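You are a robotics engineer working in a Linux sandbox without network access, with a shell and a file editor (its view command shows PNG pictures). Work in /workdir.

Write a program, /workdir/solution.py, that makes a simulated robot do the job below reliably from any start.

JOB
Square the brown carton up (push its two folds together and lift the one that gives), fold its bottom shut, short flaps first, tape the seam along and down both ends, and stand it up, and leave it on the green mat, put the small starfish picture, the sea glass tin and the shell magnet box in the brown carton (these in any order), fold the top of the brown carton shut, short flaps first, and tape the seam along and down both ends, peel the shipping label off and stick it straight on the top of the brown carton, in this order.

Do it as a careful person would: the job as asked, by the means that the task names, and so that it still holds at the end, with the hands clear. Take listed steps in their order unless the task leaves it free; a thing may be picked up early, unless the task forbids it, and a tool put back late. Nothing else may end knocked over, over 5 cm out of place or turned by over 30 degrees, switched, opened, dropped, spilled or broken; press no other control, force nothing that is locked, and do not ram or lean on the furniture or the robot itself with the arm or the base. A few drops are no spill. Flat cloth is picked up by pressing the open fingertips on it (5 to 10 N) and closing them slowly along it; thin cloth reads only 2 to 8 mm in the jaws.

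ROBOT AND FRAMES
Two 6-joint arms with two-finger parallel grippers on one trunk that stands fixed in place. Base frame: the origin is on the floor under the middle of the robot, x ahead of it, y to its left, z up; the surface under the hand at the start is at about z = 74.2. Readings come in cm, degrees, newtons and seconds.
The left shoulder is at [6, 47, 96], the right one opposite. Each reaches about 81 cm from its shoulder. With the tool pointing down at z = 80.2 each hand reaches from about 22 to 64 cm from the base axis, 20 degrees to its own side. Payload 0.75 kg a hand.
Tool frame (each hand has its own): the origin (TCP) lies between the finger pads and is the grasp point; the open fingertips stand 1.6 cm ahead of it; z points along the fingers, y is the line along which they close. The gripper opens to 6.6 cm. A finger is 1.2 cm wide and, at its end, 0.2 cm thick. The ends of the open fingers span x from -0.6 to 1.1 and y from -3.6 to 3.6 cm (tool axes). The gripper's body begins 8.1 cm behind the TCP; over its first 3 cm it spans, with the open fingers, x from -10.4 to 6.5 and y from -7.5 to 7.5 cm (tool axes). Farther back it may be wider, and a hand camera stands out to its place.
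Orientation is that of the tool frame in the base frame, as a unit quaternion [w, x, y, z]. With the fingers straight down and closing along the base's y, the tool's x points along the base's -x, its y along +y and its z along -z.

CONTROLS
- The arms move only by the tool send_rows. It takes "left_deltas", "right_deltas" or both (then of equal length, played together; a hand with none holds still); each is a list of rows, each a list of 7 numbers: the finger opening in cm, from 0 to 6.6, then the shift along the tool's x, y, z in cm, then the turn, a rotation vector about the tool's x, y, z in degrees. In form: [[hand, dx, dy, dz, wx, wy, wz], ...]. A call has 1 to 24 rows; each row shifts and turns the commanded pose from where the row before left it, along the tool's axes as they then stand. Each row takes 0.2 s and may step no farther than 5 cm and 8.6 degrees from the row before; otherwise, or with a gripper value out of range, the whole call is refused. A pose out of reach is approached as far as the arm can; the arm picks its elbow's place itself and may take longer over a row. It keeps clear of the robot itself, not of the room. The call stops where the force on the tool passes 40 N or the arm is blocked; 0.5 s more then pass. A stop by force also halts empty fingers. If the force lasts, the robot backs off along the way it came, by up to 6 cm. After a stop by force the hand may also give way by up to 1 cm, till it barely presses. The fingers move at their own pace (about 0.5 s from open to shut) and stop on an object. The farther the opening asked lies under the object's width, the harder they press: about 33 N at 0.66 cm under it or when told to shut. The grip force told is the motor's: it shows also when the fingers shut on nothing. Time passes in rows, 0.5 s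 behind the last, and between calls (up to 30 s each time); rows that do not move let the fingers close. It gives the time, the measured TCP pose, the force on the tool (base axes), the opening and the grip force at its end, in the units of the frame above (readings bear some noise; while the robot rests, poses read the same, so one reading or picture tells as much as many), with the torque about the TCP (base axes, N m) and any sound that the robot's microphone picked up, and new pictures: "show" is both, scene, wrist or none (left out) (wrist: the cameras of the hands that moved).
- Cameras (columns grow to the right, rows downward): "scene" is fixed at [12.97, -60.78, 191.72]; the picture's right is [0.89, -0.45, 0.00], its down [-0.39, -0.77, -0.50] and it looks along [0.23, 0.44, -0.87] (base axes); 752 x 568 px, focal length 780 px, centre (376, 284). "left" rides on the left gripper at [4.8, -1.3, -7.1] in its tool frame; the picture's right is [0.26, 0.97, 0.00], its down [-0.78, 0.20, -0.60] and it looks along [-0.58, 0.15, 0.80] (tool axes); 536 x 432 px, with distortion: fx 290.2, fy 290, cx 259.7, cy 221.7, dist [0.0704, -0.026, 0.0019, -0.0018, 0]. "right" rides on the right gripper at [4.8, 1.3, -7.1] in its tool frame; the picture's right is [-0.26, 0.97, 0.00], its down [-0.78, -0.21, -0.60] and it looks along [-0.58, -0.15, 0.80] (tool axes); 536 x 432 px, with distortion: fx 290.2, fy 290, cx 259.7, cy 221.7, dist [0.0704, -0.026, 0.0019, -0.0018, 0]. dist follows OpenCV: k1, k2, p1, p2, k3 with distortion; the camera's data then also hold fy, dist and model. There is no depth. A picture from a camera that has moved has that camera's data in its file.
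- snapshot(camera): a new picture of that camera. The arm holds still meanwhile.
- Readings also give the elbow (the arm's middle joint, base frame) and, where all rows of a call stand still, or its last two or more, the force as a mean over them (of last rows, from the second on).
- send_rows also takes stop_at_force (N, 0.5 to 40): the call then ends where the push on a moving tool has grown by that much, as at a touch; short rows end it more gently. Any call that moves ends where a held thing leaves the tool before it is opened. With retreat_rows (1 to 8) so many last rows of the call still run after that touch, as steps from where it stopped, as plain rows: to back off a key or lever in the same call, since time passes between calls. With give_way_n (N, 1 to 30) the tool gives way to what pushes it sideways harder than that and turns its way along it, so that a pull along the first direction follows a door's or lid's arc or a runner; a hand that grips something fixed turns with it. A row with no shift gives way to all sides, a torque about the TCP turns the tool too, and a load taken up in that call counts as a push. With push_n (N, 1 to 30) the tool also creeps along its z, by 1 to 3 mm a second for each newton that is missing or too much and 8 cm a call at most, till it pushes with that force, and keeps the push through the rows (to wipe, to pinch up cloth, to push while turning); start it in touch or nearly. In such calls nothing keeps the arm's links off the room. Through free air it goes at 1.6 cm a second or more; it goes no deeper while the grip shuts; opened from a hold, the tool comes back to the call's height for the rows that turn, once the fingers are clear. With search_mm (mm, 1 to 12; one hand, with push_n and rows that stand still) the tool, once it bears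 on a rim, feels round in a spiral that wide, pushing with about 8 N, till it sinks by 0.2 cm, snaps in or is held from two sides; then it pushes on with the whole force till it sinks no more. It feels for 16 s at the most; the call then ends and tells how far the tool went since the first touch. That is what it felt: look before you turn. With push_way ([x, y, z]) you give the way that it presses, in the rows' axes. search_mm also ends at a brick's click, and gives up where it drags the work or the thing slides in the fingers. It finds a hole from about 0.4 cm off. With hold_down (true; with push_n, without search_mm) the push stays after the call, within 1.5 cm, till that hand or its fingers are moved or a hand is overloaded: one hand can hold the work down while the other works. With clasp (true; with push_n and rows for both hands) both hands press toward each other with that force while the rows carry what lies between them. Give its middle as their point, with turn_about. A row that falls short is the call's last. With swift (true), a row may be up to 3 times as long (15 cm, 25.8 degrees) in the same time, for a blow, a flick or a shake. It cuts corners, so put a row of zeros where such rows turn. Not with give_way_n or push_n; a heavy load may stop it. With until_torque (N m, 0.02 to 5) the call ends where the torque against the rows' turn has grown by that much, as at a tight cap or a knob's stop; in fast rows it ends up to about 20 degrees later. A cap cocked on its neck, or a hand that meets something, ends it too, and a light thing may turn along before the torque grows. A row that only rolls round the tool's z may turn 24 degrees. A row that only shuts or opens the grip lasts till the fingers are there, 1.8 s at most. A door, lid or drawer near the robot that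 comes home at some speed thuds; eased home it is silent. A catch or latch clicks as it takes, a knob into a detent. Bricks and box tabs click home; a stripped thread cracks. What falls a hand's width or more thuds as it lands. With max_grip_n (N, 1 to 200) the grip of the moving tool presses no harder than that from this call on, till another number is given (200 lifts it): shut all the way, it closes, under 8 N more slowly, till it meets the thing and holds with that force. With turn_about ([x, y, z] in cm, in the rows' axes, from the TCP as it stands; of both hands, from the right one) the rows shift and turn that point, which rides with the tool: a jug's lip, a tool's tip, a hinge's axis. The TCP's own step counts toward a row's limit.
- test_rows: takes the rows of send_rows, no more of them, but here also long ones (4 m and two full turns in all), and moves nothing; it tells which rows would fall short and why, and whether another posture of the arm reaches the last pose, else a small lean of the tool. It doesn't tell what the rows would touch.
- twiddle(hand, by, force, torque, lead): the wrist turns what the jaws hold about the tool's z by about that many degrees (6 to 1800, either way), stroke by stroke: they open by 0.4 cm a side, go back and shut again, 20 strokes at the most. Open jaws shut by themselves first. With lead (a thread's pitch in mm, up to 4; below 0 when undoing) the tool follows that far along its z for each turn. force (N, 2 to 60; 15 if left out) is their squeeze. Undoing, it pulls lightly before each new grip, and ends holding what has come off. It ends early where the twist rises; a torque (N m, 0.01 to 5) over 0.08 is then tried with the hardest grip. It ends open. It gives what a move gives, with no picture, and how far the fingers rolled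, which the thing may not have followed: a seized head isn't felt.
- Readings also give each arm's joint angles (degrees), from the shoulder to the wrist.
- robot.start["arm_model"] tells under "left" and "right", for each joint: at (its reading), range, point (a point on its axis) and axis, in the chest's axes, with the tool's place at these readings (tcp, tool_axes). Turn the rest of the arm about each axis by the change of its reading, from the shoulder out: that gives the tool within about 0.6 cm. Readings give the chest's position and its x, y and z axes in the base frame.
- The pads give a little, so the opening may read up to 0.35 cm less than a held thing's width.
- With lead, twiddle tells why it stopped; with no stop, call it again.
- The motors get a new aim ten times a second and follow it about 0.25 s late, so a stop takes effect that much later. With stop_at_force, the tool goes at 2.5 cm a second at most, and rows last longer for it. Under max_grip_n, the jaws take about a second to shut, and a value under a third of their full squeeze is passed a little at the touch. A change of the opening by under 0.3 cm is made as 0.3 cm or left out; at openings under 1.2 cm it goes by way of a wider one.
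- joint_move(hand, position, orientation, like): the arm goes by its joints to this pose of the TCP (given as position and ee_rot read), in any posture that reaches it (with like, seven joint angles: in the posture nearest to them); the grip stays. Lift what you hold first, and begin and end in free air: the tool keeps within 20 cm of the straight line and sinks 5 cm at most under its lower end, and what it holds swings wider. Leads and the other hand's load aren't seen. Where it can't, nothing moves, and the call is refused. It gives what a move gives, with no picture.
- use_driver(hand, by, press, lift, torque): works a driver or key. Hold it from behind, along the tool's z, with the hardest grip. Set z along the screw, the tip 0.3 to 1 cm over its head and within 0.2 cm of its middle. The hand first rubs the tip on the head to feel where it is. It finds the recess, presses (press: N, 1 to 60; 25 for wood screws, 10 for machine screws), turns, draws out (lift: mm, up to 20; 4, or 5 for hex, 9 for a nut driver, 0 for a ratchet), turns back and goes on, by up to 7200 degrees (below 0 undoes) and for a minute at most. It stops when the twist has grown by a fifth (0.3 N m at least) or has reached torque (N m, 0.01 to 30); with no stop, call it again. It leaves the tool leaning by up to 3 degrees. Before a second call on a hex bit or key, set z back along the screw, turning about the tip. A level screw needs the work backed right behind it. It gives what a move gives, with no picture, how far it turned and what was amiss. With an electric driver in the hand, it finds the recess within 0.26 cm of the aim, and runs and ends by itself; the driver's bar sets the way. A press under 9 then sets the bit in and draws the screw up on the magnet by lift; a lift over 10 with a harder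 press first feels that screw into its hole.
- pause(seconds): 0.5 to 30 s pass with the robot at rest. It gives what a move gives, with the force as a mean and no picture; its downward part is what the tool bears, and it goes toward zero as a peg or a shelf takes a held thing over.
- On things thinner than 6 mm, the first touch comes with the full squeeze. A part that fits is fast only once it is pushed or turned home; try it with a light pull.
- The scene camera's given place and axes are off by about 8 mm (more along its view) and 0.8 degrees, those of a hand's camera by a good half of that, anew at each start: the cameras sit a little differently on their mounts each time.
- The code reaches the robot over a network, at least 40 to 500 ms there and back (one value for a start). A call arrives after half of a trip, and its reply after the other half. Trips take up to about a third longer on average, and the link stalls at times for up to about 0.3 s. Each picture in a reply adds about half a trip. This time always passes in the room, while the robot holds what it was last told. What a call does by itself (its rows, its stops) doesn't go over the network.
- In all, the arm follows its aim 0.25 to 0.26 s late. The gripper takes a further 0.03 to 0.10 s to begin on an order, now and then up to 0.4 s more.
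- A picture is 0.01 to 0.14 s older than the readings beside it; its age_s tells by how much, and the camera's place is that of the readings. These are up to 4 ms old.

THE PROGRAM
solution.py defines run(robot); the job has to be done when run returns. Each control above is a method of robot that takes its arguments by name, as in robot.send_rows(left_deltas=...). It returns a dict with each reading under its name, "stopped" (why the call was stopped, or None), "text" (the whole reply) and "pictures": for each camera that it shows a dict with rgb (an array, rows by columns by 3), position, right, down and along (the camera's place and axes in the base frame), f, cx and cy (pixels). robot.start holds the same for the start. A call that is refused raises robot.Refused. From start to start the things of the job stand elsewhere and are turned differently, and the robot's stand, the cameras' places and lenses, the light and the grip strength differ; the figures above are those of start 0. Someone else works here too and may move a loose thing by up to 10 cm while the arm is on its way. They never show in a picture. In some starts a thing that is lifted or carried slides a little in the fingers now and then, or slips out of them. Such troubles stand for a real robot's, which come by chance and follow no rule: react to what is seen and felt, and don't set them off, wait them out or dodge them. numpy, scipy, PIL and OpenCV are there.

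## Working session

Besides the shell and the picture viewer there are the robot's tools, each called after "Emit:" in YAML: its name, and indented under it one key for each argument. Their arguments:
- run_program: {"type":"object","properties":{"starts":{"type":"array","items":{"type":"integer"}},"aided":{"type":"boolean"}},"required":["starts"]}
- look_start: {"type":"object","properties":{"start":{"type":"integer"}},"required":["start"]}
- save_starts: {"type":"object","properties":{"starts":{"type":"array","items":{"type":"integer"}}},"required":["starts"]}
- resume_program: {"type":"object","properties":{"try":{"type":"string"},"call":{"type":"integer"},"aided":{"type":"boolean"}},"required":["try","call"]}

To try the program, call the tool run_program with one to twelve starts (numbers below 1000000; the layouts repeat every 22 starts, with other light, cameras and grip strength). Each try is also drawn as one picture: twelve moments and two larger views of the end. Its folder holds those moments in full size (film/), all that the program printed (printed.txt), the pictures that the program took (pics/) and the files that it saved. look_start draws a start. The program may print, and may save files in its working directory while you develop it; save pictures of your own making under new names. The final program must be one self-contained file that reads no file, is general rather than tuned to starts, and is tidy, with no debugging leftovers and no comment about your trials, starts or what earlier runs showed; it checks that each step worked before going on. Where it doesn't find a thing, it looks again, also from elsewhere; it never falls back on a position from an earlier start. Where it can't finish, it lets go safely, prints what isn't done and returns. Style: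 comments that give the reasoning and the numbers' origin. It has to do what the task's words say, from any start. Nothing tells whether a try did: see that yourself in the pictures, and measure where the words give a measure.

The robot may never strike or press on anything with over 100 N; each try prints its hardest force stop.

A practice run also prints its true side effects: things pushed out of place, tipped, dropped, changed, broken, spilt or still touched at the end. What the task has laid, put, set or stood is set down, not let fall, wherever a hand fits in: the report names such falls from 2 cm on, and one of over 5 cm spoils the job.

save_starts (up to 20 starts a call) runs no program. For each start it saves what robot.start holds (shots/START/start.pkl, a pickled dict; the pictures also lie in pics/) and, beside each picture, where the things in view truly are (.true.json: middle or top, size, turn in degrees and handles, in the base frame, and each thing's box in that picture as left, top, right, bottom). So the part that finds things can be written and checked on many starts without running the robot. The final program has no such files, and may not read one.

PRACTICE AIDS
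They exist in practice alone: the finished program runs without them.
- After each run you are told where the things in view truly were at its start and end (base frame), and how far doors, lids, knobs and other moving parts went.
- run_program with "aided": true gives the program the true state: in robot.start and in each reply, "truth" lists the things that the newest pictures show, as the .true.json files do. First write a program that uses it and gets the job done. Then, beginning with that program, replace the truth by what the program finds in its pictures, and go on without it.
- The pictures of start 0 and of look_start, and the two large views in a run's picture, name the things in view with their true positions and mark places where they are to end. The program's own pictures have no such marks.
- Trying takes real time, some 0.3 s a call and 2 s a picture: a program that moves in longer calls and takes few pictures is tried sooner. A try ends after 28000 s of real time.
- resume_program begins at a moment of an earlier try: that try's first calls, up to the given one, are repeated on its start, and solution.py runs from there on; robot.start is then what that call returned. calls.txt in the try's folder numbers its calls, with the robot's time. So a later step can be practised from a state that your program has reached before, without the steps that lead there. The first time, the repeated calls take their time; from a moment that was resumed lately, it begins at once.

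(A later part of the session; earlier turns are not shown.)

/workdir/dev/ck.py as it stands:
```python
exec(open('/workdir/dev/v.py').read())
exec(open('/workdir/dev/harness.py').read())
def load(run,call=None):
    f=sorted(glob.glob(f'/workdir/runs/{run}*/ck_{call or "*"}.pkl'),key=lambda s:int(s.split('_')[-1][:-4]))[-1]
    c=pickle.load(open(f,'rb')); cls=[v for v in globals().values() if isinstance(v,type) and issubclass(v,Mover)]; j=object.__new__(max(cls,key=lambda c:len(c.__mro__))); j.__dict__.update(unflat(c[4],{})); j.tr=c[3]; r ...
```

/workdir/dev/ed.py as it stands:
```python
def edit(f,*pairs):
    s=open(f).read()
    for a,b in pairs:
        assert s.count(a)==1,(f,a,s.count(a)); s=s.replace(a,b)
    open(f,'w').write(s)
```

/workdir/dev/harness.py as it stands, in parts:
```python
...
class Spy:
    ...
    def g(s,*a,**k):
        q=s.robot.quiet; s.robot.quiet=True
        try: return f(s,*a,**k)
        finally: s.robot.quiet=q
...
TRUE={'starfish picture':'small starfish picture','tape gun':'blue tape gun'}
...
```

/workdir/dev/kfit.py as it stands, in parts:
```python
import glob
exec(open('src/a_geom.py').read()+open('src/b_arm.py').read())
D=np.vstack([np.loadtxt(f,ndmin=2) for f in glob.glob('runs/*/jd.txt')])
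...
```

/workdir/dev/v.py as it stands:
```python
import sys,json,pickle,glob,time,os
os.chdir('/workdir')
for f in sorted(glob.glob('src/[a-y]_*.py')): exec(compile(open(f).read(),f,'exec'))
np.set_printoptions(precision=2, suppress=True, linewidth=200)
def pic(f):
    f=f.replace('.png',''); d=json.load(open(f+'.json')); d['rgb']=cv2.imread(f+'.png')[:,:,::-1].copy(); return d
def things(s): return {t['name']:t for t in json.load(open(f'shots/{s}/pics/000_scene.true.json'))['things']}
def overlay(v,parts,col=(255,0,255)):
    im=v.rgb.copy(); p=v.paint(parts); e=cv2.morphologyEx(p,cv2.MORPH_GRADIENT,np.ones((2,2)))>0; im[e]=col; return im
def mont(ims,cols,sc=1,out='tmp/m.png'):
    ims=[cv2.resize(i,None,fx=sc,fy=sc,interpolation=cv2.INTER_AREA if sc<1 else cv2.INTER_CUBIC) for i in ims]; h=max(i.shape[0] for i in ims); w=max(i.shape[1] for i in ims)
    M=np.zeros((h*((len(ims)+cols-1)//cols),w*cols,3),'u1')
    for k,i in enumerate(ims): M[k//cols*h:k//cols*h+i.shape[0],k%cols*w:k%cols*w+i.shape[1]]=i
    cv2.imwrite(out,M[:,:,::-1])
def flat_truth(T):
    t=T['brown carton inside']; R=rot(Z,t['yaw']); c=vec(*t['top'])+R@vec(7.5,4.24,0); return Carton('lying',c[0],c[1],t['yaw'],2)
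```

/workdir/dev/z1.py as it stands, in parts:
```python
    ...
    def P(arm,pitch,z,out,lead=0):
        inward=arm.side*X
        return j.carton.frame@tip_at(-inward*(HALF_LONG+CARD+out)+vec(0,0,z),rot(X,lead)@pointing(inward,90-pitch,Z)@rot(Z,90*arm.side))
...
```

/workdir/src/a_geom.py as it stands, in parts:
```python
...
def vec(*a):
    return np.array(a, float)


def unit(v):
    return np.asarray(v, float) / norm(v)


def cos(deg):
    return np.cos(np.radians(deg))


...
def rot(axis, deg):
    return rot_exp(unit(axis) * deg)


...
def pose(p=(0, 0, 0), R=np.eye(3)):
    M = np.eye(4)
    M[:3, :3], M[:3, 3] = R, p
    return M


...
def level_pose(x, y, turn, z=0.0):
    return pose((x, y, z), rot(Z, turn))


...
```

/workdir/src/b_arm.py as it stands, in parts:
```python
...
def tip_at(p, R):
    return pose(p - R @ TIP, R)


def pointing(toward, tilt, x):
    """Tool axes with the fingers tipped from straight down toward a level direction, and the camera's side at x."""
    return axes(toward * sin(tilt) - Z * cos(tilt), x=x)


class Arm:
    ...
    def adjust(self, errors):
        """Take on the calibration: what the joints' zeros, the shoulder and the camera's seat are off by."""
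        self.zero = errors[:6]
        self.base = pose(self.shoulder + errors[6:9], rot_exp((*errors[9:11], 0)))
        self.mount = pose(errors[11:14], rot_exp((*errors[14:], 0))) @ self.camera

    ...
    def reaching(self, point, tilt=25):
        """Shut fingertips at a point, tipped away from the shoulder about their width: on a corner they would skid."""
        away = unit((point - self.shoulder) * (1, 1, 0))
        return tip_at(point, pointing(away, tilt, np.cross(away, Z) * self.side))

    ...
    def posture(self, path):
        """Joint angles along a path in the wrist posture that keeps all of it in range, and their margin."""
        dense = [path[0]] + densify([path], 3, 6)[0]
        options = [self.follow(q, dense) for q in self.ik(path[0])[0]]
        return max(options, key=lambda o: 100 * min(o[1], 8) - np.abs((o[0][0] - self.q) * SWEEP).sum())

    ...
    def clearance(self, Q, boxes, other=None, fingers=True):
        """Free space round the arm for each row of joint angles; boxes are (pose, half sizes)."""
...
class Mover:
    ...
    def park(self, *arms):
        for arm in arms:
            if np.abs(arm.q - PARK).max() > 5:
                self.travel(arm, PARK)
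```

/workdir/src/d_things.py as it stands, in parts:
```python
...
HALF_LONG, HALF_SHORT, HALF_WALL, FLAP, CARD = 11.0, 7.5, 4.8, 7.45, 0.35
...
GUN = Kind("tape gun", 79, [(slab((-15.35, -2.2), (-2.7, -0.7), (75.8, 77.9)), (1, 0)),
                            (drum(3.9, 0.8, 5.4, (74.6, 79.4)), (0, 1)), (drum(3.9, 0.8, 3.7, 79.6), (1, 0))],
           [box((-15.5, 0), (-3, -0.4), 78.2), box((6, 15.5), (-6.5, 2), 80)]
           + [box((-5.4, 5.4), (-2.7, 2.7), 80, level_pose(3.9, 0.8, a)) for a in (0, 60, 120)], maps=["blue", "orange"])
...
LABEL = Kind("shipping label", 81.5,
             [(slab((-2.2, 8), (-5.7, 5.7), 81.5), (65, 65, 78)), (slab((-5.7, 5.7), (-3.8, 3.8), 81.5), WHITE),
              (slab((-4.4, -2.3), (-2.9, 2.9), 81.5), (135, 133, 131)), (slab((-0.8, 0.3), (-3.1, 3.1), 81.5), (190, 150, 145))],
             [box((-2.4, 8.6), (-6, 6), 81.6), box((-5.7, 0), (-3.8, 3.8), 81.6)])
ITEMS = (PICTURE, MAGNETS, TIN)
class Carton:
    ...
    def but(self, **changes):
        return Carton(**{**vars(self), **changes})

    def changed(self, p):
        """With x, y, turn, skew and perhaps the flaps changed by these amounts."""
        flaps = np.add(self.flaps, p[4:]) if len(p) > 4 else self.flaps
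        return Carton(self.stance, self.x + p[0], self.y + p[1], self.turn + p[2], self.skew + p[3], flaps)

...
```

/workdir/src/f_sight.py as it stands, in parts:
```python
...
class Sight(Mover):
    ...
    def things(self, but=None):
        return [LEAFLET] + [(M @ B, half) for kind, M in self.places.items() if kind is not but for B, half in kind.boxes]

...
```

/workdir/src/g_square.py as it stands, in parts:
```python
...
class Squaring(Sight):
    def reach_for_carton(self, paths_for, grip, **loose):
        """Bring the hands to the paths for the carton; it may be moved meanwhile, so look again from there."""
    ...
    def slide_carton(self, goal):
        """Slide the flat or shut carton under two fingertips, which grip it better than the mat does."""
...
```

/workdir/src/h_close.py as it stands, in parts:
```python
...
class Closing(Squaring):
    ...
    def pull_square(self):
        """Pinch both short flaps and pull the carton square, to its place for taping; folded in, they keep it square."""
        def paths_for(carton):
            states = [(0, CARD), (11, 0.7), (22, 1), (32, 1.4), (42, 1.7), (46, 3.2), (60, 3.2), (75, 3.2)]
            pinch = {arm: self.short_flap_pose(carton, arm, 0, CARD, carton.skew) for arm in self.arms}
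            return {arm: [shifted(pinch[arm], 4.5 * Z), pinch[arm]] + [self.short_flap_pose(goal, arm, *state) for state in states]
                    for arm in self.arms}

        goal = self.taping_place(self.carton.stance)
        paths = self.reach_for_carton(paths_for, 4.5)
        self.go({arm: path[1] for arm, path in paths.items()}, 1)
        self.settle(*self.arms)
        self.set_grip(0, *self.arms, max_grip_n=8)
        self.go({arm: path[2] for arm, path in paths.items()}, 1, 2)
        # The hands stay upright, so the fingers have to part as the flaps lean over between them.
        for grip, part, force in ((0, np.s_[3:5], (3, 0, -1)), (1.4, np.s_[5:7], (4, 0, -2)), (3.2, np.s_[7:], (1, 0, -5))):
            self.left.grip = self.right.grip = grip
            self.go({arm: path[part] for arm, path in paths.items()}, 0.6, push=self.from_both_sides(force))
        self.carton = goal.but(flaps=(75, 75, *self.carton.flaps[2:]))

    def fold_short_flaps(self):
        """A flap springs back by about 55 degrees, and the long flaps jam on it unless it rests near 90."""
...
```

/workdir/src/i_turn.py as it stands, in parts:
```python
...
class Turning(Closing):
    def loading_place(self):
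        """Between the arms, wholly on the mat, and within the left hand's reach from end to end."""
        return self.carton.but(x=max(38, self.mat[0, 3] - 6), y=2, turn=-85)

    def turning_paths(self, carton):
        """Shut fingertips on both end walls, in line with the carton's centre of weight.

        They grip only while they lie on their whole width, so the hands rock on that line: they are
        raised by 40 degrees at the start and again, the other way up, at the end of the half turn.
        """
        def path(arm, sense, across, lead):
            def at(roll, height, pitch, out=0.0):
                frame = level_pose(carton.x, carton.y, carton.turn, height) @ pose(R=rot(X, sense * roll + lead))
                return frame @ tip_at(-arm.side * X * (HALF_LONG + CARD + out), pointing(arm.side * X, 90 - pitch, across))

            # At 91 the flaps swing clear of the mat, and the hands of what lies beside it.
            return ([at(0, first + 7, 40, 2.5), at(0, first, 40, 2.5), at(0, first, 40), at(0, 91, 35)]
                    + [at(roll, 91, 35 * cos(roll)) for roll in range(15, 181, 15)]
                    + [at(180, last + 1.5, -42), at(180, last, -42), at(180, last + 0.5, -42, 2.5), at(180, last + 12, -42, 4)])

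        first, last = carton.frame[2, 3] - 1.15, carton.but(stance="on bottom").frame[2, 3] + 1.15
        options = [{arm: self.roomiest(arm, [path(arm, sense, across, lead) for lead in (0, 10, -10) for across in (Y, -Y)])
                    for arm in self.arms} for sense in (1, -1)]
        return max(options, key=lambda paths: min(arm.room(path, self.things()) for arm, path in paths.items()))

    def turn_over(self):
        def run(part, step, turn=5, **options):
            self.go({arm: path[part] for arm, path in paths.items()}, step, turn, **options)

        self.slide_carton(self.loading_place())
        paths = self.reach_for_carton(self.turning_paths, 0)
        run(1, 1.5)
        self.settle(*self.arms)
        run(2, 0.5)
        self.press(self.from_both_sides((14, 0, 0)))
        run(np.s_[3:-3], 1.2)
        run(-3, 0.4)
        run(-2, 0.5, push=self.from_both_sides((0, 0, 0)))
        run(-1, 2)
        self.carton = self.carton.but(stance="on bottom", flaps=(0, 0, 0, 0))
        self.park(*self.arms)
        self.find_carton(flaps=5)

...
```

```bash
cd /workdir
cat > /tmp/e.py <<'E'
import sys; sys.path.insert(0,'dev')
from ed import edit
s=open('src/i_turn.py').read()
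a=s.index('    def turning_paths('); b=s.index('    def turn_over(')
s=s[:a]+'''    def clasp_pose(self, carton, arm, roll, lift, out=0.0, pitch=10):
        """Both open fingertips on an end wall, in line with the centre of weight, with the carton rolled so far.

        Tipped by more than 12 degrees they would skid on the card.  The hands are set off sideways against
        each other: whichever tips touch first, three of them will.
        """
        weight = 1.6  # from the walls' middle toward the top flaps
        height = carton.frame[2, 3] + (weight if carton.stance == "on bottom" else -weight)
        frame = level_pose(carton.x, carton.y, carton.turn, height + lift) @ pose(R=rot(X, roll))
        spot = arm.side * vec(-HALF_LONG - CARD - out, 1.65, 0)
        return frame @ tip_at(spot, pointing(arm.side * X, 90 - pitch * cos(roll), Z))

    def clasp_way(self, carton, arm, roll):
        """Down beside an end wall and on to it."""
        return [self.clasp_pose(carton, arm, roll, *at) for at in ((12, 2.5, 30), (1, 2), (0, 0))]

    def clasp_place(self, wanted, roll):
        """A place on the mat, near the one wanted, where the hands can come down so low."""
        def room(carton):
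            return min(arm.room(self.clasp_way(carton, arm, roll), self.things()) for arm in self.arms)

        places = [wanted.changed((x, y, turn, 0)) for x in (0, -2, 2) for y in (0, -2, -4, -6) for turn in (0, 10, -10)]
        places.sort(key=lambda c: 2 * abs(c.x - wanted.x) + abs(c.y - wanted.y) + abs(c.turn - wanted.turn) / 4)
        return max(places, key=lambda carton: min(room(carton), 0.5))

    def turning_paths(self, carton, goal):
        def path(arm, sense):
            # 7 cm up, the flaps swing clear of the mat and the hands of what lies beside it.
            way = vec(goal.x - carton.x, goal.y - carton.y, goal.turn - carton.turn, 0)
            rolling = [self.clasp_pose(carton.changed(way * roll / 180), arm, sense * roll, 7) for roll in range(0, 181, 15)]
            return self.clasp_way(carton, arm, 0) + rolling + [self.clasp_pose(goal, arm, 180, 1.5)] + self.clasp_way(goal, arm, 180)[::-1]

        options = [{arm: path(arm, sense) for arm in self.arms} for sense in (1, -1)]
        return max(options, key=lambda paths: min(arm.posture(path)[1] for arm, path in paths.items()))

'''+s[b:]
open('src/i_turn.py','w').write(s)
edit('src/i_turn.py',('''        self.slide_carton(self.loading_place())
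        paths = self.reach_for_carton(self.turning_paths, 0)
''','''        self.slide_carton(self.clasp_place(self.loading_place().but(y=-2), 0))
        goal = self.clasp_place(self.loading_place().but(stance="on bottom", flaps=(0, 0, 0, 0)), 180)
        paths = self.reach_for_carton(lambda carton: self.turning_paths(carton, goal), 6.6)
'''),('''        self.carton = self.carton.but(stance="on bottom", flaps=(0, 0, 0, 0))
        self.park(*self.arms)
''','''        self.carton = goal
        self.park(*self.arms)
'''))
edit('src/b_arm.py',('''        """Shut fingertips at a point, tipped away from the shoulder about their width: on a corner they would skid."""
        away = unit((point - self.shoulder) * (1, 1, 0))
        return tip_at(point, pointing(away, tilt, np.cross(away, Z) * self.side))''','''        """The easiest pose with the fingertips at a point: tipped away from the shoulder."""
        away = unit((point - self.shoulder) * (1, 1, 0))
        return tip_at(point, pointing(away, tilt, -away))'''))
E
python3 /tmp/e.py
cat >> dev/ck.py <<'E'
def layout(n):
    j=load('053',321); j.robot=None; T={}
    for f in glob.glob(f'/workdir/shots/{n}/pics/*.true.json'): T.update({t['name']:t for t in json.load(open(f))['things']})
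    for a in j.arms: a.adjust(np.zeros(16))
    j.mat=level_pose(*T['green mat']['top'][:2],0); j.places={GUN:level_pose(*json.load(open('/workdir/dev/guns.json'))[str(n)])}
    for k in ITEMS+(LABEL,):
        t=T.get(TRUE.get(k.name,k.name))
        if t: j.places[k]=level_pose(*t['centre'][:2],t['yaw']+90*(k is LABEL))
    return j
E
cat > /tmp/t.py <<'E'
exec(open('dev/ck.py').read())
for n in range(20):
    j=layout(n); t=time.time()
    a=j.clasp_place(j.loading_place().but(y=-2),0); g=j.clasp_place(j.loading_place().but(stance='on bottom'),180); P=j.turning_paths(a,g); out=''
    for arm,p in P.items():
        Q,m=arm.posture(p); out+=' %s m%.0f c%.1f q5 %.0f'%(arm.name[0],m,arm.clearance(Q,j.things(),fingers=False).min(),np.abs(Q[:,4]).min())
    print(n,j.mat[0,3],(a.x,a.y,a.turn),(g.x,g.y,g.turn),out,'%.1fs'%(time.time()-t))
E
python3 /tmp/t.py | sed 's/np.float64//g'
```

```text
0 42.8 (38, -2, -95) (38, -4, -85)  l m26 c1.0 q5 42 r m10 c1.7 q5 50 2.0s
1 42.8 (38, -6, -95) (38, 0, -75)  l m26 c0.8 q5 34 r m8 c1.3 q5 55 1.0s
2 42.8 (38, -2, -85) (38, 2, -85)  l m16 c1.7 q5 48 r m19 c1.7 q5 58 0.7s
3 42.8 (38, -2, -85) (38, 2, -85)  l m16 c0.7 q5 48 r m19 c1.7 q5 58 0.7s
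4 42.8 (38, -4, -85) (38, 0, -85)  l m17 c0.8 q5 46 r m18 c1.1 q5 59 0.7s
5 42.8 (38, -4, -85) (38, 0, -85)  l m17 c0.7 q5 46 r m18 c1.1 q5 59 1.4s
6 42.8 (38, -2, -85) (38, 0, -85)  l m16 c0.6 q5 46 r m19 c1.1 q5 59 1.1s
7 47.8 ((41.8), -8, -85) ((43.8), -4, -85)  l m23 c0.0 q5 45 r m18 c0.8 q5 67 1.6s
8 42.8 (38, -2, -85) (38, 2, -85)  l m16 c1.2 q5 48 r m19 c1.7 q5 58 1.8s
9 37.8 (38, -2, -85) (38, 2, -85)  l m16 c0.9 q5 48 r m19 c1.3 q5 58 2.0s
10 47.8 ((41.8), -4, -85) ((41.8), 2, -85)  l m22 c0.5 q5 48 r m18 c1.7 q5 60 1.1s
11 47.8 ((41.8), -2, -95) ((41.8), 2, -75)  l m24 c0.5 q5 39 r m12 c1.7 q5 52 2.1s
12 47.8 ((41.8), -2, -85) ((41.8), 2, -95)  l m21 c0.7 q5 50 r m23 c1.7 q5 49 0.9s
13 37.8 (38, -2, -95) (38, 0, -75)  l m26 c1.7 q5 34 r m10 c0.8 q5 50 1.1s
14 42.8 (38, -2, -85) (38, 2, -85)  l m16 c0.9 q5 48 r m19 c1.1 q5 58 0.7s
15 47.8 ((41.8), -8, -85) ((41.8), -4, -75)  l m24 c0.6 q5 32 r m14 c0.8 q5 71 1.0s
16 47.8 ((41.8), -2, -75) ((41.8), 0, -85)  l m12 c0.8 q5 38 r m19 c1.7 q5 62 0.9s
17 47.8 ((41.8), -2, -85) ((41.8), 2, -85)  l m21 c1.7 q5 50 r m18 c1.7 q5 60 1.2s
18 42.8 (38, -2, -85) (38, 2, -85)  l m16 c1.5 q5 48 r m19 c1.7 q5 58 0.8s
19 42.8 (38, -2, -85) (40, 2, -85)  l m16 c0.6 q5 48 r m19 c1.2 q5 59 1.0s
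```

```bash
cd /workdir; wc -l src/*.py dev/*.py dev/*.sh; cat src/a_geom.py
```

```text
   116 src/a_geom.py
   379 src/b_arm.py
   139 src/c_view.py
   127 src/d_things.py
    96 src/e_calib.py
   194 src/f_sight.py
   144 src/g_square.py
   250 src/h_close.py
    84 src/i_turn.py
    49 dev/base0.py
    14 dev/ck.py
    52 dev/dry.py
     5 dev/dry_a.py
    15 dev/e1.py
    19 dev/e2.py
    13 dev/e3.py
    21 dev/e4.py
    21 dev/e5.py
    17 dev/e6.py
    26 dev/e7.py
    19 dev/e8.py
     5 dev/ed.py
     7 dev/guns.py
   121 dev/harness.py
    65 dev/harness_old.py
    18 dev/ikgun.py
    19 dev/jfit.py
    18 dev/kfit.py
   259 dev/lib.py
    15 dev/mont.py
    16 dev/v.py
    74 dev/x0.py
     4 dev/x1.py
    16 dev/x2.py
    16 dev/x3.py
    18 dev/x4.py
    31 dev/x5.py
    20 dev/y1.py
    18 dev/y2.py
    16 dev/z1.py
     3 dev/dr.sh
     4 dev/lg.sh
     3 dev/lg2.sh
     2 dev/mk.sh
     3 dev/set.sh
  2571 total
import numpy as np
import cv2
from scipy.spatial.transform import Rotation

# ----------------------------------------------------------------------------
# Geometry.  Lengths are in cm, angles in degrees, poses are 4 x 4 matrices.
# ----------------------------------------------------------------------------
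X, Y, Z = np.eye(3)
SIGNS = np.array([(a, b, c) for a in (-1, 1) for b in (-1, 1) for c in (-1, 1)])
inv = np.linalg.inv
norm = np.linalg.norm


class Trouble(Exception):
    """A step did not work."""


class Shortfall(Trouble):
    """An arm did not get where it was sent."""


def vec(*a):
    return np.array(a, float)


def unit(v):
    return np.asarray(v, float) / norm(v)


def cos(deg):
    return np.cos(np.radians(deg))


def sin(deg):
    return np.sin(np.radians(deg))


def wrap(deg, period=360):
    return (deg + period / 2) % period - period / 2


def heading(v):
    return np.degrees(np.arctan2(v[1], v[0]))


def rot(axis, deg):
    return rot_exp(unit(axis) * deg)


def rot_exp(w):
    return cv2.Rodrigues(np.radians(np.asarray(w, float)))[0]


def rot_log(R):
    return np.degrees(Rotation.from_matrix(R).as_rotvec())


def axes(z, x=None, y=None):
    """The rotation with this z axis and with x (or y) as near to the given one as can be."""
    z = unit(z)
    x = unit(np.cross(y, z)) if x is None else unit(x - z * (x @ z))
    return np.column_stack([x, np.cross(z, x), z])


def pose(p=(0, 0, 0), R=np.eye(3)):
    M = np.eye(4)
    M[:3, :3], M[:3, 3] = R, p
    return M


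def place(M, p):
    return np.asarray(p, float) @ M[:3, :3].T + M[:3, 3]


def level_pose(x, y, turn, z=0.0):
    return pose((x, y, z), rot(Z, turn))


def block(M, half):
    return place(M, SIGNS * half)


def shifted(M, d):
    return pose(M[:3, 3] + d, M[:3, :3])


def blend(A, B, t):
    return pose(A[:3, 3] * (1 - t) + B[:3, 3] * t, A[:3, :3] @ rot_exp(rot_log(A[:3, :3].T @ B[:3, :3]) * t))


def steps_between(A, B, step, turn):
    far, angle = norm(A[:3, 3] - B[:3, 3]), norm(rot_log(A[:3, :3].T @ B[:3, :3]))
    return int(max(1, np.ceil(far / step), np.ceil(angle / turn)))


def densify(paths, step, turn):
    """Fill in poses along paths of equal length, which stay in time with each other."""
    out = [[] for _ in paths]
    for i in range(len(paths[0]) - 1):
        n = max(steps_between(p[i], p[i + 1], step, turn) for p in paths)
        for o, p in zip(out, paths):
            o += [blend(p[i], p[i + 1], k / n) for k in range(1, n + 1)]
    return out


def solve(misses, start, scale, rounds=8):
    """Gauss-Newton: the numbers that make the misses least, where misses far over scale count little."""
    p = vec(*start)
    for _ in range(rounds):
        now = misses(p)
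        slopes = np.array([(misses(p + d) - now) / 1e-5 for d in 1e-5 * np.eye(len(p))])
        weighted = slopes / (1 + (now / scale) ** 2)
        p = p - np.linalg.solve(weighted @ slopes.T + 1e-9 * np.eye(len(p)), weighted @ now)
    return p
```

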